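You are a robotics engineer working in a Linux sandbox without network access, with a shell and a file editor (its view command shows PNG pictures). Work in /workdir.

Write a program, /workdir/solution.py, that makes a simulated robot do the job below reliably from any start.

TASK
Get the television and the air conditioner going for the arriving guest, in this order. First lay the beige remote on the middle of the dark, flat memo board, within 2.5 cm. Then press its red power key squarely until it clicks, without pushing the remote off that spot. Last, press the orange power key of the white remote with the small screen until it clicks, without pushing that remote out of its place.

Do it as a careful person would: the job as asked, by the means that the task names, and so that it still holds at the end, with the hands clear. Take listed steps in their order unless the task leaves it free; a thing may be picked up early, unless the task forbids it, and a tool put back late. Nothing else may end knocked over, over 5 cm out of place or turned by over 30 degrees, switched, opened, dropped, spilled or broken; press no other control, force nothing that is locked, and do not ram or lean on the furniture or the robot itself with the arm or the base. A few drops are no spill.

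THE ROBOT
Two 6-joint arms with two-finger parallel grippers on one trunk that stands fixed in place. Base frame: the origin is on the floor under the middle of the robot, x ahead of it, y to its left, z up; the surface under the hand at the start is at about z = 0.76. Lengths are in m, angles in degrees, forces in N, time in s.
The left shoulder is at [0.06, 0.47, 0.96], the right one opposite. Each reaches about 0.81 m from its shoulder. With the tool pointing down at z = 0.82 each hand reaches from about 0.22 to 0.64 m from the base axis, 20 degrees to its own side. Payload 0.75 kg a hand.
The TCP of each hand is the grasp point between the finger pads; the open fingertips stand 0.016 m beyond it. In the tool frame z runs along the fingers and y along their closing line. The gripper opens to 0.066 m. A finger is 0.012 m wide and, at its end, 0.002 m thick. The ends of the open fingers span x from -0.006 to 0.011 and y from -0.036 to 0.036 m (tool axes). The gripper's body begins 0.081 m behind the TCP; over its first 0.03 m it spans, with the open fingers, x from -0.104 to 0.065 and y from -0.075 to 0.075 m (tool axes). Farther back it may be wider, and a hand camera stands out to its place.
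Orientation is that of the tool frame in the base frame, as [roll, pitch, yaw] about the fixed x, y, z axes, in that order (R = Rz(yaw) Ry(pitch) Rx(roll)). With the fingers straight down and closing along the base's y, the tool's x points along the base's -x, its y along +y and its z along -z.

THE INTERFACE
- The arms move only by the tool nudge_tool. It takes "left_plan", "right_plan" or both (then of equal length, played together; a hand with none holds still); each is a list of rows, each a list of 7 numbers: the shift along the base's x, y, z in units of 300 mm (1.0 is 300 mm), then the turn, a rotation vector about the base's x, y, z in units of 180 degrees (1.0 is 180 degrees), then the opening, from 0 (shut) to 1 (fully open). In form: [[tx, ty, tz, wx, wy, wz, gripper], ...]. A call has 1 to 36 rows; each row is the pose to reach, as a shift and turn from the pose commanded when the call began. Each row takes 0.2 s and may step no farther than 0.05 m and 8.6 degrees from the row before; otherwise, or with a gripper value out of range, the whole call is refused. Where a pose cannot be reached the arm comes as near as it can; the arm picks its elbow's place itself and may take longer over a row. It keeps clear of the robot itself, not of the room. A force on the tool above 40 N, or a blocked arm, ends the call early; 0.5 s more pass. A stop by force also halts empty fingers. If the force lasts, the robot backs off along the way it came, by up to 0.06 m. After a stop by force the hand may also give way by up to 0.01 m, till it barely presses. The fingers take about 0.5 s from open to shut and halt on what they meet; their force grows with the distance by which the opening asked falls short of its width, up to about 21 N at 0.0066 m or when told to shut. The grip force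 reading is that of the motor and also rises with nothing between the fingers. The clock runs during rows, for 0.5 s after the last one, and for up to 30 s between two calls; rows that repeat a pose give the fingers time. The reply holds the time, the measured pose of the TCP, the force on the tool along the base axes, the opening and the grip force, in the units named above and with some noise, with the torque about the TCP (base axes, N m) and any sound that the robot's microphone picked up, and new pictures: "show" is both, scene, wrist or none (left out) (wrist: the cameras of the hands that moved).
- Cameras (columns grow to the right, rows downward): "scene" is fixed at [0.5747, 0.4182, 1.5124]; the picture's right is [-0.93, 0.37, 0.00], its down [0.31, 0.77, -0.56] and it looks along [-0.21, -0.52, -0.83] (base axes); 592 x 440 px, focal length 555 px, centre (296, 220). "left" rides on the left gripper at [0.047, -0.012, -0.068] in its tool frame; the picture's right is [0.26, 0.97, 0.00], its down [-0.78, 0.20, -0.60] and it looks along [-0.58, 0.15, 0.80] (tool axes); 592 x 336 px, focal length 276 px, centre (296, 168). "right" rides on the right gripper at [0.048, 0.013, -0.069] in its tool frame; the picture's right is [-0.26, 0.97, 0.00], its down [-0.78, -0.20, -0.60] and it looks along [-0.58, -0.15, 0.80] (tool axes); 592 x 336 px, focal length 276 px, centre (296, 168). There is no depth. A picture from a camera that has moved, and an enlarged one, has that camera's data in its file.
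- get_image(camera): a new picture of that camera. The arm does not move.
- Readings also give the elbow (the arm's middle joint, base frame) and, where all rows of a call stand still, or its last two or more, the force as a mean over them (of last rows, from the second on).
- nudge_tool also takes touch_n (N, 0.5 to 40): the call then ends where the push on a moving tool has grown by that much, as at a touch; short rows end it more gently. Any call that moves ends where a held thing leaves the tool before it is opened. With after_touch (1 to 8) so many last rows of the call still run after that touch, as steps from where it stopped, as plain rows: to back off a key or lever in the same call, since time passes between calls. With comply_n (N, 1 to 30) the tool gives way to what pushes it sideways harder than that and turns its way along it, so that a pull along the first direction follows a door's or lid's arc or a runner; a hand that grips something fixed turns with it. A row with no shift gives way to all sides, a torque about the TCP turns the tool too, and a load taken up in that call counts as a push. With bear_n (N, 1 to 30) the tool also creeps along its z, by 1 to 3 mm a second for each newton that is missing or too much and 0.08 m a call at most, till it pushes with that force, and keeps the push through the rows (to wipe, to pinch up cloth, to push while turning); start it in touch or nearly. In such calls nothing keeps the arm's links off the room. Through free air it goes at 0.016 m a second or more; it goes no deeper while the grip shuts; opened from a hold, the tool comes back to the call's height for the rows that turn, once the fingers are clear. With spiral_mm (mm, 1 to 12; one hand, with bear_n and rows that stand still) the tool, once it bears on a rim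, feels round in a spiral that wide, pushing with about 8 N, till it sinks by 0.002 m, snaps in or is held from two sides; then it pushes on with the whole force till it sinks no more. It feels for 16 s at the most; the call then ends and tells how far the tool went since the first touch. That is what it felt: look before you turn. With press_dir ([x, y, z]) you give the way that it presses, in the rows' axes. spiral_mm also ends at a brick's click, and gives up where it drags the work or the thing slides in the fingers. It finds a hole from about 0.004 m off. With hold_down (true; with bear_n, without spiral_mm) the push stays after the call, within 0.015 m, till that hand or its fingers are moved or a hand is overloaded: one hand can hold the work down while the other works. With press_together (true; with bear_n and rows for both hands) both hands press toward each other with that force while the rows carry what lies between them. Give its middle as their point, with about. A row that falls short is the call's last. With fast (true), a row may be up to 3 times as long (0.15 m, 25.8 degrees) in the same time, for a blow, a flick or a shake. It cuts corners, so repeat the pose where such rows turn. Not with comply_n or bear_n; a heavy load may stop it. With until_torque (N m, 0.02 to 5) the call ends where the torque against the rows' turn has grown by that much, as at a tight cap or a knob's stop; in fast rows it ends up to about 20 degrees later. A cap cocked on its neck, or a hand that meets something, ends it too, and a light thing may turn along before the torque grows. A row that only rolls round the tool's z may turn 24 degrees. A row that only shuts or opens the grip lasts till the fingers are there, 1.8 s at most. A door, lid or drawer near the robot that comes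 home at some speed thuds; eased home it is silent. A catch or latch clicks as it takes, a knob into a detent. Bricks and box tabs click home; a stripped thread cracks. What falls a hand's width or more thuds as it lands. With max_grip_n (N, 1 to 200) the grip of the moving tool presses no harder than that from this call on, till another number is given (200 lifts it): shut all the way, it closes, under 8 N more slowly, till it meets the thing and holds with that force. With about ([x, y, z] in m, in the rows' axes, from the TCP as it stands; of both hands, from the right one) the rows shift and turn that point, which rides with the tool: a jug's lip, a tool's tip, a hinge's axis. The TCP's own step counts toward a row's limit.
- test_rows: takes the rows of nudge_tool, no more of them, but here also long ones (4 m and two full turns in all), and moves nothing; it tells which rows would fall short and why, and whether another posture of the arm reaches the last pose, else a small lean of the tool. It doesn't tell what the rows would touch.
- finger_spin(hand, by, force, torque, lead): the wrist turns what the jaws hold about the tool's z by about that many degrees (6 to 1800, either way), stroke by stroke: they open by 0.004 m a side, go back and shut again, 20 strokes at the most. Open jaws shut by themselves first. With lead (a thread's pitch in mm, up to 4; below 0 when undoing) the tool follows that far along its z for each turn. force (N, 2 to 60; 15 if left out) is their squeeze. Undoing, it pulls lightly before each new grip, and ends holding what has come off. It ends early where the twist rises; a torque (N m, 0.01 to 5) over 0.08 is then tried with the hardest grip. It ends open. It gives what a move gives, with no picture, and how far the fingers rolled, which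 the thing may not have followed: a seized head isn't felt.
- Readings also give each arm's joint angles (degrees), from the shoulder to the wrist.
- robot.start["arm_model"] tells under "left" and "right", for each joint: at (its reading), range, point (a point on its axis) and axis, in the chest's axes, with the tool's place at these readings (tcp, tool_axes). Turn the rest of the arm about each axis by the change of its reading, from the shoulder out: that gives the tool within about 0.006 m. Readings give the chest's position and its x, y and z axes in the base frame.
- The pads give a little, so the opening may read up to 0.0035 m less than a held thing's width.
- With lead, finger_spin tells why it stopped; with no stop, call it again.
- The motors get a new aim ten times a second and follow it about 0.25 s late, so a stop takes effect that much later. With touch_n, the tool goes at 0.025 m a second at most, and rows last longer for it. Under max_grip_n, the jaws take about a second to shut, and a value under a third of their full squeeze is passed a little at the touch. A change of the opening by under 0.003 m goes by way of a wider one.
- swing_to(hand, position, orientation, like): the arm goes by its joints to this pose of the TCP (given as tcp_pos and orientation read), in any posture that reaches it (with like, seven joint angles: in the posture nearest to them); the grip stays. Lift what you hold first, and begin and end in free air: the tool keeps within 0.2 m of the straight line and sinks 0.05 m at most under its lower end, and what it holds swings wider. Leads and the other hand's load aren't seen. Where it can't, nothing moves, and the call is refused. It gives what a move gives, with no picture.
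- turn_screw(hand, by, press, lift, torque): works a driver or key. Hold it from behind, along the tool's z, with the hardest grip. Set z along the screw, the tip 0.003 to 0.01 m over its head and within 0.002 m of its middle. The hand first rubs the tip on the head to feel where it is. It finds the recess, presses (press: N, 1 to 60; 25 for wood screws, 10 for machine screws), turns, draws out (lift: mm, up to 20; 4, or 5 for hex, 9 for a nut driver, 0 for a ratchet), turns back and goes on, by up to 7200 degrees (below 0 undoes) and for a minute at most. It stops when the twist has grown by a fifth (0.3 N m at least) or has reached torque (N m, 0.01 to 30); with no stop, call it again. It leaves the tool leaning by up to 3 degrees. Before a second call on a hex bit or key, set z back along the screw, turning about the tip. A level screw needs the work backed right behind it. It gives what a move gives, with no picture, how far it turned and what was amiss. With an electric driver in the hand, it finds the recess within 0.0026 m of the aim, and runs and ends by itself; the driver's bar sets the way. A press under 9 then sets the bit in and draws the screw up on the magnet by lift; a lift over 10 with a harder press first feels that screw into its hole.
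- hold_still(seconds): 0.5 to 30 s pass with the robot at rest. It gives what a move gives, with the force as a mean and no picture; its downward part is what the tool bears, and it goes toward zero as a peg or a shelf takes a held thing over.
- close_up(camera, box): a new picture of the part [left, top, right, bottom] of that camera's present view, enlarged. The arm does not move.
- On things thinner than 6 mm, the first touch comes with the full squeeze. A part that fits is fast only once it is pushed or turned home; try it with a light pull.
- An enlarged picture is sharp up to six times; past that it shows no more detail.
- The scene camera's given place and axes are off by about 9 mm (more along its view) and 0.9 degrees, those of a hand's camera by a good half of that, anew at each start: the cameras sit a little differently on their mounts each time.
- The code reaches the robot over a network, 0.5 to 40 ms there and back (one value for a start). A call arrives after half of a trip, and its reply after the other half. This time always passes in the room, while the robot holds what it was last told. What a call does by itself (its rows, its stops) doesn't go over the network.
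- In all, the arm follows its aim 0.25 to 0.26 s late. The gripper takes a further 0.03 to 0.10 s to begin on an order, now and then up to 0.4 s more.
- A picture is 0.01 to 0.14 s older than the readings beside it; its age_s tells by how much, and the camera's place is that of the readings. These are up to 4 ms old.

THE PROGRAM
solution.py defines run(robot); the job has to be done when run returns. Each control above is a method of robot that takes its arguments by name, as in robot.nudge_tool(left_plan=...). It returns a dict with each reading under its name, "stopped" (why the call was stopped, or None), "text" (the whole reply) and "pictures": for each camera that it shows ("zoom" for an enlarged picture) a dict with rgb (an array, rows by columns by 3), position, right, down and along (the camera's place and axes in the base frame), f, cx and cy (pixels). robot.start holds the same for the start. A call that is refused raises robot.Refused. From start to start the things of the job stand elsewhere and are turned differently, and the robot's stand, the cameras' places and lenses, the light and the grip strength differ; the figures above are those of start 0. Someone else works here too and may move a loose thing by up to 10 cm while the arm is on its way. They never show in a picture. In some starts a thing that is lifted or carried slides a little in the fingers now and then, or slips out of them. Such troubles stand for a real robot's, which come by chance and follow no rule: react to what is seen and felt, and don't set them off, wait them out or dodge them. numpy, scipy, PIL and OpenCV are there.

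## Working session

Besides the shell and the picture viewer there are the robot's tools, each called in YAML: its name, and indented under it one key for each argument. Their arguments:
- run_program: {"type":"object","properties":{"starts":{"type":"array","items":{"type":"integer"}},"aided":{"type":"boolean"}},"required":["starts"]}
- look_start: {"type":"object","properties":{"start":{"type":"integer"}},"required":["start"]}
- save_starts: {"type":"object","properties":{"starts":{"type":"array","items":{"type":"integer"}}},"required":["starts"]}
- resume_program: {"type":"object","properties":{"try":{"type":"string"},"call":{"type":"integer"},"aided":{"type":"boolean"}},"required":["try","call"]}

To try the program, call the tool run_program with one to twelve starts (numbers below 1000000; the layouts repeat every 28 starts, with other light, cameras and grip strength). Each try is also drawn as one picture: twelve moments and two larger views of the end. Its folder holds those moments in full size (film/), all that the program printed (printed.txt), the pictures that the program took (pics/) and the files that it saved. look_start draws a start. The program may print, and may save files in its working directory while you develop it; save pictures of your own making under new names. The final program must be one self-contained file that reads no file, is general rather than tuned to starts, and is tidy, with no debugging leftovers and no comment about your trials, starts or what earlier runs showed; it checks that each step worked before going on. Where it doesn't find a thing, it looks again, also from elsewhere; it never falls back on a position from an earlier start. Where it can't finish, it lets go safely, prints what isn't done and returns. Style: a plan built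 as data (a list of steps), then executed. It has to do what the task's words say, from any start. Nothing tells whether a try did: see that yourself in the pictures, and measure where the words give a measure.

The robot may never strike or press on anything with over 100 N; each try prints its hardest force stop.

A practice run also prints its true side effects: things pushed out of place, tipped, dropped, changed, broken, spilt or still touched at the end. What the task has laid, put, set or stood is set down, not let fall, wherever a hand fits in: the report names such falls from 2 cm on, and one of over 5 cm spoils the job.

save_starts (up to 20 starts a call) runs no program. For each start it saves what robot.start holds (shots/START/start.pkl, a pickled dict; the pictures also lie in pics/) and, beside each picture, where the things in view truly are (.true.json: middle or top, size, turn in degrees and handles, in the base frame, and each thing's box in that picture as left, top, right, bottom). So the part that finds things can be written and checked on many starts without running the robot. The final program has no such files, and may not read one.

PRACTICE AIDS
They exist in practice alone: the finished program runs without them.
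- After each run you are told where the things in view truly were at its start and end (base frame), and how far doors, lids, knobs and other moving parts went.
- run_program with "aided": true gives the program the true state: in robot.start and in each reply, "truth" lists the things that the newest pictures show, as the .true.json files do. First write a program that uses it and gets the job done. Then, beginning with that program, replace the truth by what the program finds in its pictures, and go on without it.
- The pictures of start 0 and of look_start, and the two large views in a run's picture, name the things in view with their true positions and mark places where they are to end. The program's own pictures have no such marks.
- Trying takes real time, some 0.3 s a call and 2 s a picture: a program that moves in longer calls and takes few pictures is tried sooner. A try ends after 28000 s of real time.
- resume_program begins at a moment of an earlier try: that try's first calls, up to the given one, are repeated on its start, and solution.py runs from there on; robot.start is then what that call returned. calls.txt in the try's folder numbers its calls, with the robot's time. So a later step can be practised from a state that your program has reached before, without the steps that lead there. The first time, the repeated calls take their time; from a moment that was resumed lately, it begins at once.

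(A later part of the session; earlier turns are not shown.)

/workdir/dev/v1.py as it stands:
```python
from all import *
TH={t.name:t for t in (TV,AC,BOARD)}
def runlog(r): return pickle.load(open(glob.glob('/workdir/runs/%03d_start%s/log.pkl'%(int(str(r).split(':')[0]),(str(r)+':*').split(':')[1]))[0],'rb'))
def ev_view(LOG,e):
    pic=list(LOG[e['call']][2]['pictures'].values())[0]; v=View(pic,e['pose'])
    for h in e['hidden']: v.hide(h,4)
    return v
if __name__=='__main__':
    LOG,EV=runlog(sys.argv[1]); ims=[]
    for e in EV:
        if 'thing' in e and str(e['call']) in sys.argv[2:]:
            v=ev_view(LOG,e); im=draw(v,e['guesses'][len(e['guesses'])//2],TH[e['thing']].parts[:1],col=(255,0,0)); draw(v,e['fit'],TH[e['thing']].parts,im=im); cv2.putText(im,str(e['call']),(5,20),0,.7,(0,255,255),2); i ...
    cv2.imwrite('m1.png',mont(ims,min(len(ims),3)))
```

run_program:
  starts: [66,67,68,69,70,71,72,73,74,75]
  aided: true

```text
start 66: the program ran to its end; ended at 218 s after 108 calls; force stops 0; side effects: none; picture: runs/026_start66/film.png
truly, at the start (base frame, m): TV remote middle [0.562, -0.103, 0.768], turned 90.0 degrees; memo board middle [0.48, 0.002, 0.764], turned 90.0 degrees; TV power key middle [0.625, -0.113, 0.776], slid to -0.0 (shut 0.0, open 0.002); air conditioner power key middle [0.581, 0.099, 0.778], slid to -0.0 (shut 0.0, open 0.002); air conditioner remote middle [0.612, 0.107, 0.769], turned -93.0 degrees; lid middle [0.35, 0.22, 0.931], turned 70.0 degrees; lid middle [0.345, 0.29, 0.931], turned 85.0 degrees; night light middle [0.315, 0.06, 0.835], turned 90.0 degrees; water bottle middle [0.35, 0.22, 0.847], turned 70.0 degrees; lid middle [0.35, 0.36, 0.931], turned 100.0 degrees; water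 bottle middle [0.345, 0.29, 0.847], turned 85.0 degrees; water bottle middle [0.35, 0.36, 0.847], turned 100.0 degrees; lid middle [0.345, 0.43, 0.931], turned 115.0 degrees; display light key middle [0.561, 0.1, 0.778], slid to -0.0 (shut 0.0, open 0.002); sleep key middle [0.562, 0.119, 0.778], slid to -0.0 (shut 0.0, open 0.002); mode key middle [0.583, 0.118, 0.778], slid to -0.0 (shut 0.0, open 0.002)
truly, at the end (base frame, m): TV remote middle [0.48, 0.003, 0.775], turned 151.0 degrees; memo board middle [0.48, 0.002, 0.764], turned 90.0 degrees; TV power key middle [0.52, 0.053, 0.784], slid to -0.0 (shut 0.0, open 0.002); air conditioner power key middle [0.582, 0.099, 0.778], slid to -0.0 (shut 0.0, open 0.002); air conditioner remote middle [0.612, 0.107, 0.769], turned -93.0 degrees; lid middle [0.345, 0.43, 0.931], turned 115.0 degrees; lid middle [0.35, 0.36, 0.931], turned 100.0 degrees; lid middle [0.345, 0.29, 0.931], turned 85.0 degrees; water bottle middle [0.345, 0.43, 0.847], turned 115.0 degrees; water bottle middle [0.35, 0.36, 0.847], turned 100.0 degrees; lid middle [0.35, 0.22, 0.931], turned 70.0 degrees; water bottle middle [0.345, 0.29, 0.847], turned 85.0 degrees; water bottle middle [0.35, 0.22, 0.847], turned 70.0 degrees; wooden tray middle [0.46, -0.415, 0.791], turned 90.0 degrees
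truly, parts that move: TV power key slides from 0 (shut) to 2 (open) mm: -0 at the start, -0 to 1.5 on the way, -0 at the end; air conditioner power key slides from 0 (shut) to 2 (open) mm: -0 at the start, -0 to 1.5 on the way, -0 at the end; display light key slides from 0 (shut) to 2 (open) mm: -0 at the start, -0 to -0 on the way, -0 at the end; sleep key slides from 0 (shut) to 2 (open) mm: -0 at the start, -0 to -0 on the way, -0 at the end; mode key slides from 0 (shut) to 2 (open) mm: -0 at the start, -0 to -0 on the way, -0 at the end; TV remote key 0 slides from 0 (shut) to 2 (open) mm: -0 at the start, -0 to -0 on the way, -0 at the end; TV remote key 8 slides from 0 (shut) to 2 (open) mm: -0 at the start, -0 to -0 on the way, -0 at the end; TV remote key 7 slides from 0 (shut) to 2 (open) mm: -0 at the start, -0 to -0 on the way, -0 at the end
Done: the beige remote lies on the memo board and both power keys have clicked.

start 67: the program ran to its end; ended at 231 s after 109 calls; force stops 0; side effects: none; picture: runs/026_start67/film.png
truly, at the start (base frame, m): TV remote middle [0.487, -0.198, 0.768], turned 90.0 degrees; memo board middle [0.512, -0.061, 0.764], turned 71.0 degrees; TV power key middle [0.55, -0.209, 0.776], slid to -0.0 (shut 0.0, open 0.002); air conditioner power key middle [0.514, 0.123, 0.778], slid to -0.0 (shut 0.0, open 0.002); air conditioner remote middle [0.483, 0.125, 0.769], turned 70.0 degrees; lid middle [0.35, 0.17, 0.931], turned 70.0 degrees; lid middle [0.345, 0.24, 0.931], turned 85.0 degrees; water bottle middle [0.35, 0.17, 0.847], turned 70.0 degrees; night light middle [0.315, 0.01, 0.835], turned 90.0 degrees; lid middle [0.35, 0.31, 0.931], turned 100.0 degrees; TV remote key 0 middle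 [0.451, -0.198, 0.776], slid to -0.0 (shut 0.0, open 0.002); water bottle middle [0.345, 0.24, 0.847], turned 85.0 degrees; TV remote key 9 middle [0.468, -0.21, 0.776], slid to -0.0 (shut 0.0, open 0.002); TV remote key 8 middle [0.468, -0.198, 0.776], slid to -0.0 (shut 0.0, open 0.002); TV remote key 7 middle [0.468, -0.187, 0.776], slid to -0.0 (shut 0.0, open 0.002); TV remote key 6 middle [0.485, -0.21, 0.776], slid to -0.0 (shut 0.0, open 0.002)
truly, at the end (base frame, m): TV remote middle [0.518, -0.063, 0.775], turned -90.0 degrees; memo board middle [0.512, -0.061, 0.764], turned 70.0 degrees; TV power key middle [0.456, -0.052, 0.784], slid to -0.0 (shut 0.0, open 0.002); air conditioner power key middle [0.514, 0.123, 0.778], slid to -0.0 (shut 0.0, open 0.002); air conditioner remote middle [0.483, 0.125, 0.769], turned 70.0 degrees; lid middle [0.345, 0.38, 0.931], turned 115.0 degrees; lid middle [0.35, 0.31, 0.931], turned 100.0 degrees; lid middle [0.355, 0.49, 0.867], turned 90.0 degrees; water bottle middle [0.345, 0.38, 0.847], turned 115.0 degrees; lid middle [0.345, 0.24, 0.931], turned 85.0 degrees; tea tin middle [0.355, 0.49, 0.816], turned 90.0 degrees; water bottle middle [0.35, 0.31, 0.847], turned 100.0 degrees; lid middle [0.35, 0.17, 0.931], turned 70.0 degrees; water bottle middle [0.345, 0.24, 0.847], turned 85.0 degrees; mug middle [0.42, 0.62, 0.807], turned 60.0 degrees; water bottle middle [0.35, 0.17, 0.847], turned 70.0 degrees
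truly, parts that move: TV power key slides from 0 (shut) to 2 (open) mm: -0 at the start, -0 to 1.5 on the way, -0 at the end; air conditioner power key slides from 0 (shut) to 2 (open) mm: -0 at the start, -0 to 1.5 on the way, -0 at the end; TV remote key 0 slides from 0 (shut) to 2 (open) mm: -0 at the start, -0 to -0 on the way, -0 at the end; TV remote key 9 slides from 0 (shut) to 2 (open) mm: -0 at the start, -0 to -0 on the way, -0 at the end; TV remote key 8 slides from 0 (shut) to 2 (open) mm: -0 at the start, -0 to -0 on the way, -0 at the end; TV remote key 7 slides from 0 (shut) to 2 (open) mm: -0 at the start, -0 to -0 on the way, -0 at the end; TV remote key 6 slides from 0 (shut) to 2 (open) mm: -0 at the start, -0 to -0 on the way, -0 at the end; cooler key slides from 0 (shut) to 2 (open) mm: -0 at the start, -0 to -0 on the way, -0 at the end
Done: the beige remote lies on the memo board and both power keys have clicked.

start 68: the program ran to its end; ended at 230 s after 114 calls; force stops 0; side effects: none; picture: runs/026_start68/film.png
truly, at the start (base frame, m): TV remote middle [0.409, -0.186, 0.768], turned 90.0 degrees; memo board middle [0.527, -0.039, 0.764], turned -74.0 degrees; TV power key middle [0.472, -0.197, 0.776], slid to -0.0 (shut 0.0, open 0.002); air conditioner power key middle [0.512, 0.139, 0.778], slid to -0.0 (shut 0.0, open 0.002); air conditioner remote middle [0.487, 0.12, 0.769], turned 109.0 degrees; lid middle [0.35, 0.17, 0.931], turned 70.0 degrees; lid middle [0.345, 0.24, 0.931], turned 85.0 degrees; water bottle middle [0.35, 0.17, 0.847], turned 70.0 degrees; night light middle [0.315, 0.01, 0.835], turned 90.0 degrees; water bottle middle [0.345, 0.24, 0.847], turned 85.0 degrees;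 lid middle [0.35, 0.31, 0.931], turned 100.0 degrees; TV remote key 3 middle [0.424, -0.198, 0.776], slid to -0.0 (shut 0.0, open 0.002); channel down key middle [0.445, -0.198, 0.776], slid to -0.0 (shut 0.0, open 0.002); channel up key middle [0.457, -0.198, 0.776], slid to -0.0 (shut 0.0, open 0.002); TV remote key 2 middle [0.424, -0.186, 0.776], slid to -0.0 (shut 0.0, open 0.002); last channel key middle [0.445, -0.186, 0.776], slid to -0.0 (shut 0.0, open 0.002)
truly, at the end (base frame, m): TV remote middle [0.531, -0.038, 0.775], turned -54.0 degrees; memo board middle [0.527, -0.039, 0.764], turned -74.0 degrees; TV power key middle [0.474, -0.067, 0.784], slid to -0.0 (shut 0.0, open 0.002); air conditioner power key middle [0.513, 0.139, 0.778], slid to -0.0 (shut 0.0, open 0.002); air conditioner remote middle [0.487, 0.12, 0.769], turned 109.0 degrees; lid middle [0.345, 0.38, 0.931], turned 115.0 degrees; lid middle [0.35, 0.31, 0.931], turned 100.0 degrees; lid middle [0.355, 0.49, 0.867], turned 90.0 degrees; water bottle middle [0.345, 0.38, 0.847], turned 115.0 degrees; lid middle [0.345, 0.24, 0.931], turned 85.0 degrees; tea tin middle [0.355, 0.49, 0.816], turned 90.0 degrees; water bottle middle [0.35, 0.31, 0.847], turned 100.0 degrees; lid middle [0.35, 0.17, 0.931], turned 70.0 degrees; water bottle middle [0.345, 0.24, 0.847], turned 85.0 degrees; wooden tray middle [0.46, -0.465, 0.791], turned 90.0 degrees; water bottle middle [0.35, 0.17, 0.847], turned 70.0 degrees
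truly, parts that move: TV power key slides from 0 (shut) to 2 (open) mm: -0 at the start, -0 to 1.5 on the way, -0 at the end; air conditioner power key slides from 0 (shut) to 2 (open) mm: -0 at the start, -0 to 1.5 on the way, -0 at the end; TV remote key 3 slides from 0 (shut) to 2 (open) mm: -0 at the start, -0 to -0 on the way, -0 at the end; channel down key slides from 0 (shut) to 2 (open) mm: -0 at the start, -0 to -0 on the way, -0 at the end; channel up key slides from 0 (shut) to 2 (open) mm: -0 at the start, -0 to -0 on the way, -0 at the end; TV remote key 2 slides from 0 (shut) to 2 (open) mm: -0 at the start, -0 to -0 on the way, -0 at the end; last channel key slides from 0 (shut) to 2 (open) mm: -0 at the start, -0 to -0 on the way, -0 at the end; warmer key slides from 0 (shut) to 2 (open) mm: -0 at the start, -0 to -0 on the way, -0 at the end
Done: the beige remote lies on the memo board and both power keys have clicked.

start 69: the program ran to its end; ended at 305 s after 148 calls; force stops 0; side effects: none; picture: runs/026_start69/film.png
truly, at the start (base frame, m): TV remote middle [0.566, -0.132, 0.768], turned 90.0 degrees; memo board middle [0.52, 0.0, 0.764], turned 90.0 degrees; TV power key middle [0.629, -0.142, 0.776], slid to -0.0 (shut 0.0, open 0.002); air conditioner power key middle [0.55, 0.132, 0.778], slid to -0.0 (shut 0.0, open 0.002); air conditioner remote middle [0.525, 0.151, 0.769], turned 35.0 degrees; lid middle [0.35, 0.22, 0.931], turned 70.0 degrees; lid middle [0.345, 0.29, 0.931], turned 85.0 degrees; water bottle middle [0.35, 0.22, 0.847], turned 70.0 degrees; water bottle middle [0.345, 0.29, 0.847], turned 85.0 degrees; night light middle [0.315, 0.06, 0.835], turned 90.0 degrees; water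 bottle middle [0.35, 0.36, 0.847], turned 100.0 degrees; cooler key middle [0.513, 0.152, 0.778], slid to -0.0 (shut 0.0, open 0.002); fan speed key middle [0.523, 0.137, 0.778], slid to -0.0 (shut 0.0, open 0.002); warmer key middle [0.528, 0.163, 0.778], slid to -0.0 (shut 0.0, open 0.002); swing key middle [0.539, 0.148, 0.778], slid to -0.0 (shut 0.0, open 0.002); mode key middle [0.534, 0.121, 0.778], slid to -0.0 (shut 0.0, open 0.002)
truly, at the end (base frame, m): TV remote middle [0.521, 0.002, 0.775], turned -50.0 degrees; memo board middle [0.52, 0.0, 0.764], turned 90.0 degrees; TV power key middle [0.466, -0.031, 0.784], slid to -0.0 (shut 0.0, open 0.002); air conditioner power key middle [0.55, 0.132, 0.778], slid to -0.0 (shut 0.0, open 0.002); air conditioner remote middle [0.525, 0.151, 0.769], turned 35.0 degrees; lid middle [0.345, 0.29, 0.931], turned 85.0 degrees; water bottle middle [0.35, 0.36, 0.847], turned 100.0 degrees; lid middle [0.35, 0.22, 0.931], turned 70.0 degrees; water bottle middle [0.345, 0.29, 0.847], turned 85.0 degrees; water bottle middle [0.35, 0.22, 0.847], turned 70.0 degrees; wooden tray middle [0.46, -0.415, 0.791], turned 90.0 degrees
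truly, parts that move: TV power key slides from 0 (shut) to 2 (open) mm: -0 at the start, -0 to 1.5 on the way, -0 at the end; air conditioner power key slides from 0 (shut) to 2 (open) mm: -0 at the start, -0 to 1.5 on the way, -0 at the end; cooler key slides from 0 (shut) to 2 (open) mm: -0 at the start, -0 to -0 on the way, -0 at the end; fan speed key slides from 0 (shut) to 2 (open) mm: -0 at the start, -0 to -0 on the way, -0 at the end; warmer key slides from 0 (shut) to 2 (open) mm: -0 at the start, -0 to -0 on the way, -0 at the end; swing key slides from 0 (shut) to 2 (open) mm: -0 at the start, -0 to -0 on the way, -0 at the end; mode key slides from 0 (shut) to 2 (open) mm: -0 at the start, -0 to -0 on the way, -0 at the end; TV remote key 0 slides from 0 (shut) to 2 (open) mm: -0 at the start, -0 to -0 on the way, -0 at the end
Done: the beige remote lies on the memo board and both power keys have clicked.

start 70: the program ran to its end; ended at 240 s after 103 calls; force stops 0; side effects: none; picture: runs/026_start70/film.png
truly, at the start (base frame, m): TV remote middle [0.624, -0.155, 0.768], turned 90.0 degrees; memo board middle [0.432, 0.006, 0.764], turned -66.0 degrees; air conditioner power key middle [0.615, 0.14, 0.778], slid to -0.0 (shut 0.0, open 0.002); air conditioner remote middle [0.634, 0.115, 0.769], turned -161.0 degrees; lid middle [0.35, 0.22, 0.931], turned 70.0 degrees; lid middle [0.345, 0.29, 0.931], turned 85.0 degrees; night light middle [0.315, 0.06, 0.835], turned 90.0 degrees; water bottle middle [0.35, 0.22, 0.847], turned 70.0 degrees; lid middle [0.35, 0.36, 0.931], turned 100.0 degrees; water bottle middle [0.345, 0.29, 0.847], turned 85.0 degrees; water bottle middle [0.35, 0.36, 0.847], turned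 100.0 degrees; lid middle [0.345, 0.43, 0.931], turned 115.0 degrees; water bottle middle [0.345, 0.43, 0.847], turned 115.0 degrees; display light key middle [0.608, 0.16, 0.778], slid to -0.0 (shut 0.0, open 0.002); swing key middle [0.621, 0.122, 0.778], slid to -0.0 (shut 0.0, open 0.002); sleep key middle [0.626, 0.166, 0.778], slid to -0.0 (shut 0.0, open 0.002)
truly, at the end (base frame, m): TV remote middle [0.429, 0.005, 0.775], turned 134.0 degrees; memo board middle [0.432, 0.006, 0.764], turned -66.0 degrees; TV power key middle [0.482, 0.041, 0.784], slid to -0.0 (shut 0.0, open 0.002); air conditioner power key middle [0.616, 0.14, 0.778], slid to -0.0 (shut 0.0, open 0.002); air conditioner remote middle [0.635, 0.115, 0.769], turned -161.0 degrees; lid middle [0.345, 0.43, 0.931], turned 115.0 degrees; lid middle [0.35, 0.36, 0.931], turned 100.0 degrees; lid middle [0.345, 0.29, 0.931], turned 85.0 degrees; lid middle [0.355, 0.54, 0.867], turned 90.0 degrees; water bottle middle [0.345, 0.43, 0.847], turned 115.0 degrees; water bottle middle [0.35, 0.36, 0.847], turned 100.0 degrees; lid middle [0.35, 0.22, 0.931], turned 70.0 degrees; tea tin middle [0.355, 0.54, 0.816], turned 90.0 degrees; water bottle middle [0.345, 0.29, 0.847], turned 85.0 degrees; water bottle middle [0.35, 0.22, 0.847], turned 70.0 degrees; mug middle [0.42, 0.67, 0.807], turned 60.0 degrees
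truly, parts that move: air conditioner power key slides from 0 (shut) to 2 (open) mm: -0 at the start, -0 to 1.5 on the way, -0 at the end; display light key slides from 0 (shut) to 2 (open) mm: -0 at the start, -0 to -0 on the way, -0 at the end; swing key slides from 0 (shut) to 2 (open) mm: -0 at the start, -0 to -0 on the way, -0 at the end; sleep key slides from 0 (shut) to 2 (open) mm: -0 at the start, -0 to -0 on the way, -0 at the end; TV power key slides from 0 (shut) to 2 (open) mm: -0 at the start, -0 to 1.5 on the way, -0 at the end; warmer key slides from 0 (shut) to 2 (open) mm: -0 at the start, -0 to -0 on the way, -0 at the end; mode key slides from 0 (shut) to 2 (open) mm: -0 at the start, -0 to -0 on the way, -0 at the end; TV remote key 0 slides from 0 (shut) to 2 (open) mm: -0 at the start, -0 to -0 on the way, -0 at the end
Done: the beige remote lies on the memo board and both power keys have clicked.

start 71: the program ran to its end; ended at 220 s after 106 calls; force stops 0; side effects: none; picture: runs/026_start71/film.png
truly, at the start (base frame, m): TV remote middle [0.402, -0.05, 0.768], turned 90.0 degrees; memo board middle [0.509, 0.089, 0.764], turned -49.0 degrees; TV power key middle [0.465, -0.06, 0.776], slid to -0.0 (shut 0.0, open 0.002); air conditioner power key middle [0.491, 0.249, 0.778], slid to -0.0 (shut 0.0, open 0.002); air conditioner remote middle [0.519, 0.263, 0.769], turned -80.0 degrees; lid middle [0.35, 0.32, 0.931], turned 70.0 degrees; lid middle [0.345, 0.39, 0.931], turned 85.0 degrees; night light middle [0.315, 0.16, 0.835], turned 90.0 degrees; water bottle middle [0.35, 0.32, 0.847], turned 70.0 degrees; TV remote key 9 middle [0.383, -0.061, 0.776], slid to -0.0 (shut 0.0, open 0.002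); TV remote key 0 middle [0.366, -0.05, 0.776], slid to -0.0 (shut 0.0, open 0.002); TV remote key 8 middle [0.383, -0.05, 0.776], slid to -0.0 (shut 0.0, open 0.002); TV remote key 6 middle [0.4, -0.061, 0.776], slid to -0.0 (shut 0.0, open 0.002); TV remote key 7 middle [0.383, -0.038, 0.776], slid to -0.0 (shut 0.0, open 0.002); TV remote key 5 middle [0.4, -0.05, 0.776], slid to -0.0 (shut 0.0, open 0.002); TV remote key 3 middle [0.417, -0.061, 0.776], slid to -0.0 (shut 0.0, open 0.002)
truly, at the end (base frame, m): TV remote middle [0.509, 0.087, 0.775], turned 141.0 degrees; memo board middle [0.509, 0.089, 0.764], turned -49.0 degrees; TV power key middle [0.557, 0.13, 0.784], slid to -0.0 (shut 0.0, open 0.002); air conditioner power key middle [0.492, 0.249, 0.778], slid to -0.0 (shut 0.0, open 0.002); air conditioner remote middle [0.52, 0.263, 0.769], turned -80.0 degrees; lid middle [0.35, 0.46, 0.931], turned 100.0 degrees; lid middle [0.345, 0.39, 0.931], turned 85.0 degrees; lid middle [0.35, 0.32, 0.931], turned 70.0 degrees; water bottle middle [0.35, 0.46, 0.847], turned 100.0 degrees; water bottle middle [0.345, 0.53, 0.847], turned 115.0 degrees; water bottle middle [0.345, 0.39, 0.847], turned 85.0 degrees; water bottle middle [0.35, 0.32, 0.847], turned 70.0 degrees; night light middle [0.315, 0.16, 0.835], turned 90.0 degrees; wooden tray middle [0.46, -0.315, 0.791], turned 90.0 degrees; plain slipper middle [0.499, 0.49, 0.775]; slipper sleeve middle [0.5, 0.479, 0.769]
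truly, parts that move: TV power key slides from 0 (shut) to 2 (open) mm: -0 at the start, -0 to 1.5 on the way, -0 at the end; air conditioner power key slides from 0 (shut) to 2 (open) mm: -0 at the start, -0 to 1.5 on the way, -0 at the end; TV remote key 9 slides from 0 (shut) to 2 (open) mm: -0 at the start, -0 to -0 on the way, -0 at the end; TV remote key 0 slides from 0 (shut) to 2 (open) mm: -0 at the start, -0 to -0 on the way, -0 at the end; TV remote key 8 slides from 0 (shut) to 2 (open) mm: -0 at the start, -0 to -0 on the way, -0 at the end; TV remote key 6 slides from 0 (shut) to 2 (open) mm: -0 at the start, -0 to -0 on the way, -0 at the end; TV remote key 7 slides from 0 (shut) to 2 (open) mm: -0 at the start, -0 to -0 on the way, -0 at the end; TV remote key 5 slides from 0 (shut) to 2 (open) mm: -0 at the start, -0 to -0 on the way, -0 at the end
Done: the beige remote lies on the memo board and both power keys have clicked.

start 72: the program ran to its end; ended at 225 s after 109 calls; force stops 0; side effects: none; picture: runs/026_start72/film.png
truly, at the start (base frame, m): TV remote middle [0.579, -0.153, 0.768], turned 90.0 degrees; memo board middle [0.428, -0.001, 0.764], turned -73.0 degrees; TV power key middle [0.642, -0.164, 0.776], slid to -0.0 (shut 0.0, open 0.002); air conditioner power key middle [0.656, 0.138, 0.778], slid to -0.0 (shut 0.0, open 0.002); air conditioner remote middle [0.635, 0.114, 0.769], turned 121.0 degrees; lid middle [0.35, 0.22, 0.931], turned 70.0 degrees; lid middle [0.345, 0.29, 0.931], turned 85.0 degrees; night light middle [0.315, 0.06, 0.835], turned 90.0 degrees; water bottle middle [0.35, 0.22, 0.847], turned 70.0 degrees; water bottle middle [0.345, 0.29, 0.847], turned 85.0 degrees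; TV remote key 0 middle [0.543, -0.153, 0.776], slid to -0.0 (shut 0.0, open 0.002); lid middle [0.35, 0.36, 0.931], turned 100.0 degrees; TV remote key 9 middle [0.56, -0.165, 0.776], slid to -0.0 (shut 0.0, open 0.002); TV remote key 8 middle [0.56, -0.153, 0.776], slid to -0.0 (shut 0.0, open 0.002); TV remote key 7 middle [0.56, -0.142, 0.776], slid to -0.0 (shut 0.0, open 0.002); wooden tray middle [0.46, -0.415, 0.791], turned 90.0 degrees
truly, at the end (base frame, m): TV remote middle [0.436, 0.002, 0.775], turned 148.0 degrees; memo board middle [0.428, -0.001, 0.764], turned -73.0 degrees; TV power key middle [0.479, 0.05, 0.784], slid to -0.0 (shut 0.0, open 0.002); air conditioner power key middle [0.656, 0.137, 0.778], slid to -0.0 (shut 0.0, open 0.002); air conditioner remote middle [0.635, 0.114, 0.769], turned 121.0 degrees; lid middle [0.345, 0.29, 0.931], turned 85.0 degrees; water bottle middle [0.35, 0.36, 0.847], turned 100.0 degrees; lid middle [0.35, 0.22, 0.931], turned 70.0 degrees; water bottle middle [0.345, 0.29, 0.847], turned 85.0 degrees; water bottle middle [0.35, 0.22, 0.847], turned 70.0 degrees; wooden tray middle [0.46, -0.415, 0.791], turned 90.0 degrees
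truly, parts that move: TV power key slides from 0 (shut) to 2 (open) mm: -0 at the start, -0 to 1.5 on the way, -0 at the end; air conditioner power key slides from 0 (shut) to 2 (open) mm: -0 at the start, -0 to 1.5 on the way, -0 at the end; TV remote key 0 slides from 0 (shut) to 2 (open) mm: -0 at the start, -0 to -0 on the way, -0 at the end; TV remote key 9 slides from 0 (shut) to 2 (open) mm: -0 at the start, -0 to -0 on the way, -0 at the end; TV remote key 8 slides from 0 (shut) to 2 (open) mm: -0 at the start, -0 to -0 on the way, -0 at the end; TV remote key 7 slides from 0 (shut) to 2 (open) mm: -0 at the start, -0 to -0 on the way, -0 at the end; warmer key slides from 0 (shut) to 2 (open) mm: -0 at the start, -0 to -0 on the way, -0 at the end; cooler key slides from 0 (shut) to 2 (open) mm: -0 at the start, -0 to -0 on the way, -0 at the end
Done: the beige remote lies on the memo board and both power keys have clicked.

start 73: the program ran to its end; ended at 213 s after 104 calls; force stops 0; side effects: none; picture: runs/026_start73/film.png
truly, at the start (base frame, m): TV remote middle [0.517, -0.195, 0.768], turned 90.0 degrees; memo board middle [0.44, -0.048, 0.764], turned -59.0 degrees; TV power key middle [0.58, -0.206, 0.776], slid to -0.0 (shut 0.0, open 0.002); air conditioner power key middle [0.596, 0.044, 0.778], slid to -0.0 (shut 0.0, open 0.002); air conditioner remote middle [0.619, 0.022, 0.769], turned -151.0 degrees; lid middle [0.35, 0.17, 0.931], turned 70.0 degrees; night light middle [0.315, 0.01, 0.835], turned 90.0 degrees; lid middle [0.345, 0.24, 0.931], turned 85.0 degrees; water bottle middle [0.35, 0.17, 0.847], turned 70.0 degrees; water bottle middle [0.345, 0.24, 0.847], turned 85.0 degrees; lid middle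 [0.35, 0.31, 0.931], turned 100.0 degrees; water bottle middle [0.35, 0.31, 0.847], turned 100.0 degrees; TV remote key 9 middle [0.498, -0.207, 0.776], slid to -0.0 (shut 0.0, open 0.002); TV remote key 0 middle [0.481, -0.195, 0.776], slid to -0.0 (shut 0.0, open 0.002); TV remote key 8 middle [0.498, -0.195, 0.776], slid to -0.0 (shut 0.0, open 0.002); TV remote key 6 middle [0.515, -0.207, 0.776], slid to -0.0 (shut 0.0, open 0.002)
truly, at the end (base frame, m): TV remote middle [0.442, -0.046, 0.775], turned 131.0 degrees; memo board middle [0.44, -0.048, 0.764], turned -59.0 degrees; TV power key middle [0.496, -0.012, 0.784], slid to -0.0 (shut 0.0, open 0.002); air conditioner power key middle [0.596, 0.044, 0.778], slid to -0.0 (shut 0.0, open 0.002); air conditioner remote middle [0.619, 0.022, 0.769], turned -151.0 degrees; lid middle [0.345, 0.38, 0.931], turned 115.0 degrees; lid middle [0.355, 0.49, 0.867], turned 90.0 degrees; lid middle [0.35, 0.31, 0.931], turned 100.0 degrees; water bottle middle [0.345, 0.38, 0.847], turned 115.0 degrees; lid middle [0.345, 0.24, 0.931], turned 85.0 degrees; tea tin middle [0.355, 0.49, 0.816], turned 90.0 degrees; water bottle middle [0.35, 0.31, 0.847], turned 100.0 degrees; lid middle [0.35, 0.17, 0.931], turned 70.0 degrees; water bottle middle [0.345, 0.24, 0.847], turned 85.0 degrees; mug middle [0.42, 0.62, 0.807], turned 60.0 degrees; wooden tray middle [0.46, -0.465, 0.791], turned 90.0 degrees
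truly, parts that move: TV power key slides from 0 (shut) to 2 (open) mm: -0 at the start, -0 to 1.5 on the way, -0 at the end; air conditioner power key slides from 0 (shut) to 2 (open) mm: -0 at the start, -0 to 1.5 on the way, -0 at the end; TV remote key 9 slides from 0 (shut) to 2 (open) mm: -0 at the start, -0 to -0 on the way, -0 at the end; TV remote key 0 slides from 0 (shut) to 2 (open) mm: -0 at the start, -0 to -0 on the way, -0 at the end; TV remote key 8 slides from 0 (shut) to 2 (open) mm: -0 at the start, -0 to -0 on the way, -0 at the end; TV remote key 6 slides from 0 (shut) to 2 (open) mm: -0 at the start, -0 to -0 on the way, -0 at the end; display light key slides from 0 (shut) to 2 (open) mm: -0 at the start, -0 to -0 on the way, -0 at the end; sleep key slides from 0 (shut) to 2 (open) mm: -0 at the start, -0 to -0 on the way, -0 at the end
Done: the beige remote lies on the memo board and both power keys have clicked.

start 74: the program ran to its end; ended at 286 s after 145 calls; force stops 0; side effects: none; picture: runs/026_start74/film.png
truly, at the start (base frame, m): TV remote middle [0.49, -0.1, 0.768], turned 90.0 degrees; memo board middle [0.52, 0.017, 0.764], turned 83.0 degrees; TV power key middle [0.553, -0.11, 0.776], slid to -0.0 (shut 0.0, open 0.002); air conditioner power key middle [0.53, 0.209, 0.778], slid to -0.0 (shut 0.0, open 0.002); air conditioner remote middle [0.502, 0.196, 0.769], turned 97.0 degrees; lid middle [0.35, 0.22, 0.931], turned 70.0 degrees; night light middle [0.315, 0.06, 0.835], turned 90.0 degrees; lid middle [0.345, 0.29, 0.931], turned 85.0 degrees; water bottle middle [0.35, 0.22, 0.847], turned 70.0 degrees; water bottle middle [0.345, 0.29, 0.847], turned 85.0 degrees; lid middle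 [0.35, 0.36, 0.931], turned 100.0 degrees; cooler key middle [0.495, 0.186, 0.778], slid to -0.0 (shut 0.0, open 0.002); warmer key middle [0.493, 0.205, 0.778], slid to -0.0 (shut 0.0, open 0.002); fan speed key middle [0.514, 0.188, 0.778], slid to -0.0 (shut 0.0, open 0.002); water bottle middle [0.35, 0.36, 0.847], turned 100.0 degrees; swing key middle [0.512, 0.207, 0.778], slid to -0.0 (shut 0.0, open 0.002)
truly, at the end (base frame, m): TV remote middle [0.524, 0.014, 0.775], turned -46.0 degrees; memo board middle [0.52, 0.017, 0.764], turned 83.0 degrees; TV power key middle [0.472, -0.022, 0.784], slid to -0.0 (shut 0.0, open 0.002); air conditioner power key middle [0.531, 0.209, 0.778], slid to -0.0 (shut 0.0, open 0.002); air conditioner remote middle [0.503, 0.196, 0.769], turned 97.0 degrees; lid middle [0.345, 0.43, 0.931], turned 115.0 degrees; lid middle [0.35, 0.36, 0.931], turned 100.0 degrees; lid middle [0.345, 0.29, 0.931], turned 85.0 degrees; water bottle middle [0.345, 0.43, 0.847], turned 115.0 degrees; water bottle middle [0.35, 0.36, 0.847], turned 100.0 degrees; lid middle [0.35, 0.22, 0.931], turned 70.0 degrees; tea tin middle [0.355, 0.54, 0.816], turned 90.0 degrees; water bottle middle [0.345, 0.29, 0.847], turned 85.0 degrees; water bottle middle [0.35, 0.22, 0.847], turned 70.0 degrees; wooden tray middle [0.46, -0.415, 0.791], turned 90.0 degrees
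truly, parts that move: TV power key slides from 0 (shut) to 2 (open) mm: -0 at the start, -0 to 1.5 on the way, -0 at the end; air conditioner power key slides from 0 (shut) to 2 (open) mm: -0 at the start, -0 to 1.5 on the way, -0 at the end; cooler key slides from 0 (shut) to 2 (open) mm: -0 at the start, -0 to -0 on the way, -0 at the end; warmer key slides from 0 (shut) to 2 (open) mm: -0 at the start, -0 to -0 on the way, -0 at the end; fan speed key slides from 0 (shut) to 2 (open) mm: -0 at the start, -0 to -0 on the way, -0 at the end; swing key slides from 0 (shut) to 2 (open) mm: -0 at the start, -0 to -0 on the way, -0 at the end; TV remote key 0 slides from 0 (shut) to 2 (open) mm: -0 at the start, -0 to -0 on the way, -0 at the end; TV remote key 9 slides from 0 (shut) to 2 (open) mm: -0 at the start, -0 to -0 on the way, -0 at the end
Done: the beige remote lies on the memo board and both power keys have clicked.

start 75: the program ran to its end; ended at 233 s after 111 calls; force stops 0; side effects: none; picture: runs/026_start75/film.png
truly, at the start (base frame, m): TV remote middle [0.448, -0.185, 0.768], turned 90.0 degrees; memo board middle [0.596, -0.059, 0.764], turned -81.0 degrees; TV power key middle [0.511, -0.195, 0.776], slid to -0.0 (shut 0.0, open 0.002); air conditioner power key middle [0.536, 0.081, 0.778], slid to -0.0 (shut 0.0, open 0.002); air conditioner remote middle [0.507, 0.069, 0.769], turned 95.0 degrees; lid middle [0.35, 0.17, 0.931], turned 70.0 degrees; lid middle [0.345, 0.24, 0.931], turned 85.0 degrees; night light middle [0.315, 0.01, 0.835], turned 90.0 degrees; water bottle middle [0.35, 0.17, 0.847], turned 70.0 degrees; TV remote key 0 middle [0.412, -0.185, 0.776], slid to -0.0 (shut 0.0, open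 0.002); TV remote key 9 middle [0.429, -0.196, 0.776], slid to -0.0 (shut 0.0, open 0.002); TV remote key 8 middle [0.429, -0.185, 0.776], slid to -0.0 (shut 0.0, open 0.002); TV remote key 6 middle [0.446, -0.196, 0.776], slid to -0.0 (shut 0.0, open 0.002); TV remote key 7 middle [0.429, -0.173, 0.776], slid to -0.0 (shut 0.0, open 0.002); TV remote key 5 middle [0.446, -0.185, 0.776], slid to -0.0 (shut 0.0, open 0.002); TV remote key 4 middle [0.446, -0.173, 0.776], slid to -0.0 (shut 0.0, open 0.002)
truly, at the end (base frame, m): TV remote middle [0.596, -0.057, 0.775], turned -42.0 degrees; memo board middle [0.596, -0.059, 0.764], turned -81.0 degrees; TV power key middle [0.546, -0.097, 0.784], slid to -0.0 (shut 0.0, open 0.002); air conditioner power key middle [0.536, 0.081, 0.778], slid to -0.0 (shut 0.0, open 0.002); air conditioner remote middle [0.507, 0.069, 0.769], turned 95.0 degrees; lid middle [0.345, 0.38, 0.931], turned 115.0 degrees; lid middle [0.355, 0.49, 0.867], turned 90.0 degrees; lid middle [0.35, 0.31, 0.931], turned 100.0 degrees; water bottle middle [0.345, 0.38, 0.847], turned 115.0 degrees; lid middle [0.345, 0.24, 0.931], turned 85.0 degrees; tea tin middle [0.355, 0.49, 0.816], turned 90.0 degrees; water bottle middle [0.35, 0.31, 0.847], turned 100.0 degrees; lid middle [0.35, 0.17, 0.931], turned 70.0 degrees; water bottle middle [0.345, 0.24, 0.847], turned 85.0 degrees; mug middle [0.42, 0.62, 0.807], turned 60.0 degrees; wooden tray middle [0.46, -0.465, 0.791], turned 90.0 degrees
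truly, parts that move: TV power key slides from 0 (shut) to 2 (open) mm: -0 at the start, -0 to 1.5 on the way, -0 at the end; air conditioner power key slides from 0 (shut) to 2 (open) mm: -0 at the start, -0 to 1.5 on the way, -0 at the end; TV remote key 0 slides from 0 (shut) to 2 (open) mm: -0 at the start, -0 to -0 on the way, -0 at the end; TV remote key 9 slides from 0 (shut) to 2 (open) mm: -0 at the start, -0 to -0 on the way, -0 at the end; TV remote key 8 slides from 0 (shut) to 2 (open) mm: -0 at the start, -0 to -0 on the way, -0 at the end; TV remote key 6 slides from 0 (shut) to 2 (open) mm: -0 at the start, -0 to -0 on the way, -0 at the end; TV remote key 7 slides from 0 (shut) to 2 (open) mm: -0 at the start, -0 to -0 on the way, -0 at the end; TV remote key 5 slides from 0 (shut) to 2 (open) mm: -0 at the start, -0 to -0 on the way, -0 at the end
Done: the beige remote lies on the memo board and both power keys have clicked.
```

```bash
cd /workdir/dev; python3 x9.py 26 | cut -c1-100; grep -c " NO " ../runs/026*/log.txt; grep -h "Setback\|NOT SEEN" ../runs/026*/log.txt; grep -h "fit .* OK 0.[67]" ../runs/026*/log.txt
```

```text
026_start66 80 left beige 18 15 sink 0.3 moved [-1.  0. -2.] travel 1.5 click [ 0.6 -0.9 -0. ] [-42.
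026_start66 100 left white 20 15 sink 1.1 moved [ 0.  0. -1.] travel 1.5 click [0. 0. 0.] [-36.   67
026_start67 80 right beige 18 15 sink 0.4 moved [ 0.  0. -2.] travel 1.5 click [0.2 0.1 0. ] [41.6 5
026_start67 101 left white 18 -15 sink 1.5 moved [ 0.  1. -1.] travel 1.5 click [0.3 0.1 0. ] [-33.6
026_start68 86 right beige 18 15 sink 0.2 moved [-1.  0. -2.] travel 1.5 click [ 0.3 -0.5  0. ] [39.
026_start68 106 left white 18 -15 sink 0.8 moved [ 0.  0. -1.] travel 1.5 click [-0.3  0.5  0. ] [-3
026_start69 119 right beige 18 -15 sink 0.7 moved [ 0.  0. -2.] travel 1.5 click [0.3 0.4 0. ] [ 52.
026_start69 140 left white 18 15 sink 0.9 moved [ 0.  0. -1.] travel 1.5 click [-0.6  0.4  0. ] [-39
026_start70 75 left beige 18 15 sink 1.6 moved [ 0.  0. -2.] travel 1.5 click [1.1 0.1 0. ] [-50.7  
026_start70 95 left white 20 -15 sink 0.8 moved [ 0.  0. -1.] travel 1.5 click [ 0.1 -0.5  0. ] [-31
026_start71 79 left beige 18 15 sink 0.4 moved [-1.  0. -2.] travel 1.5 click [0.8 0.2 0. ] [-40.4  
026_start71 98 left white 18 15 sink 2.1 moved [ 0.  0. -1.] travel 1.5 click [0.3 0.9 0. ] [-34.1  
026_start72 82 left beige 18 15 sink 0.7 moved [-1.  1. -2.] travel 1.5 click [0.7 0.6 0. ] [-47.9  
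026_start72 101 left white 35 21 sink 0.2 moved [ 0.  0. -1.] travel 1.5 click [ 0.3 -0.9  0. ] [-29
026_start73 75 right beige 18 -15 sink 0.6 moved [ 0. -1. -2.] travel 1.5 click [0.3 0.  0. ] [ 47.5
026_start73 96 left white 35 -21 sink -0.2 moved [ 0.  0. -1.] travel 1.5 click [-0.4  0.9  0. ] [-3
026_start74 117 right beige 18 15 sink -0.3 moved [ 0. -1. -2.] travel 1.5 click [-0.1 -0.6  0. ] [4
026_start74 137 left white 18 -15 sink 1.3 moved [ 0.  1. -1.] travel 1.5 click [ 0.5 -0.1  0. ] [-2
026_start75 81 right beige 18 -15 sink -0.4 moved [ 1.  0. -2.] travel 1.5 click [-0.3 -0.   0. ] [ 
026_start75 103 left white 18 -15 sink 1.1 moved [ 0.  1. -1.] travel 1.5 click [ 0.4 -0.8  0. ] [-3
../runs/026_start66/log.txt:0
../runs/026_start67/log.txt:0
../runs/026_start68/log.txt:0
../runs/026_start69/log.txt:1
../runs/026_start70/log.txt:0
../runs/026_start71/log.txt:0
../runs/026_start72/log.txt:0
../runs/026_start73/log.txt:0
../runs/026_start74/log.txt:0
../runs/026_start75/log.txt:0
[135 276]   NOT SEEN white remote
[61 137]     fit beige remote OK 0.72/347
[81 180]     fit beige remote OK 0.74/347
[101 225]     fit beige remote OK 0.72/347
[129 257]     fit white remote OK 0.74/204
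[50 116]     fit memo board OK 0.71/28
```

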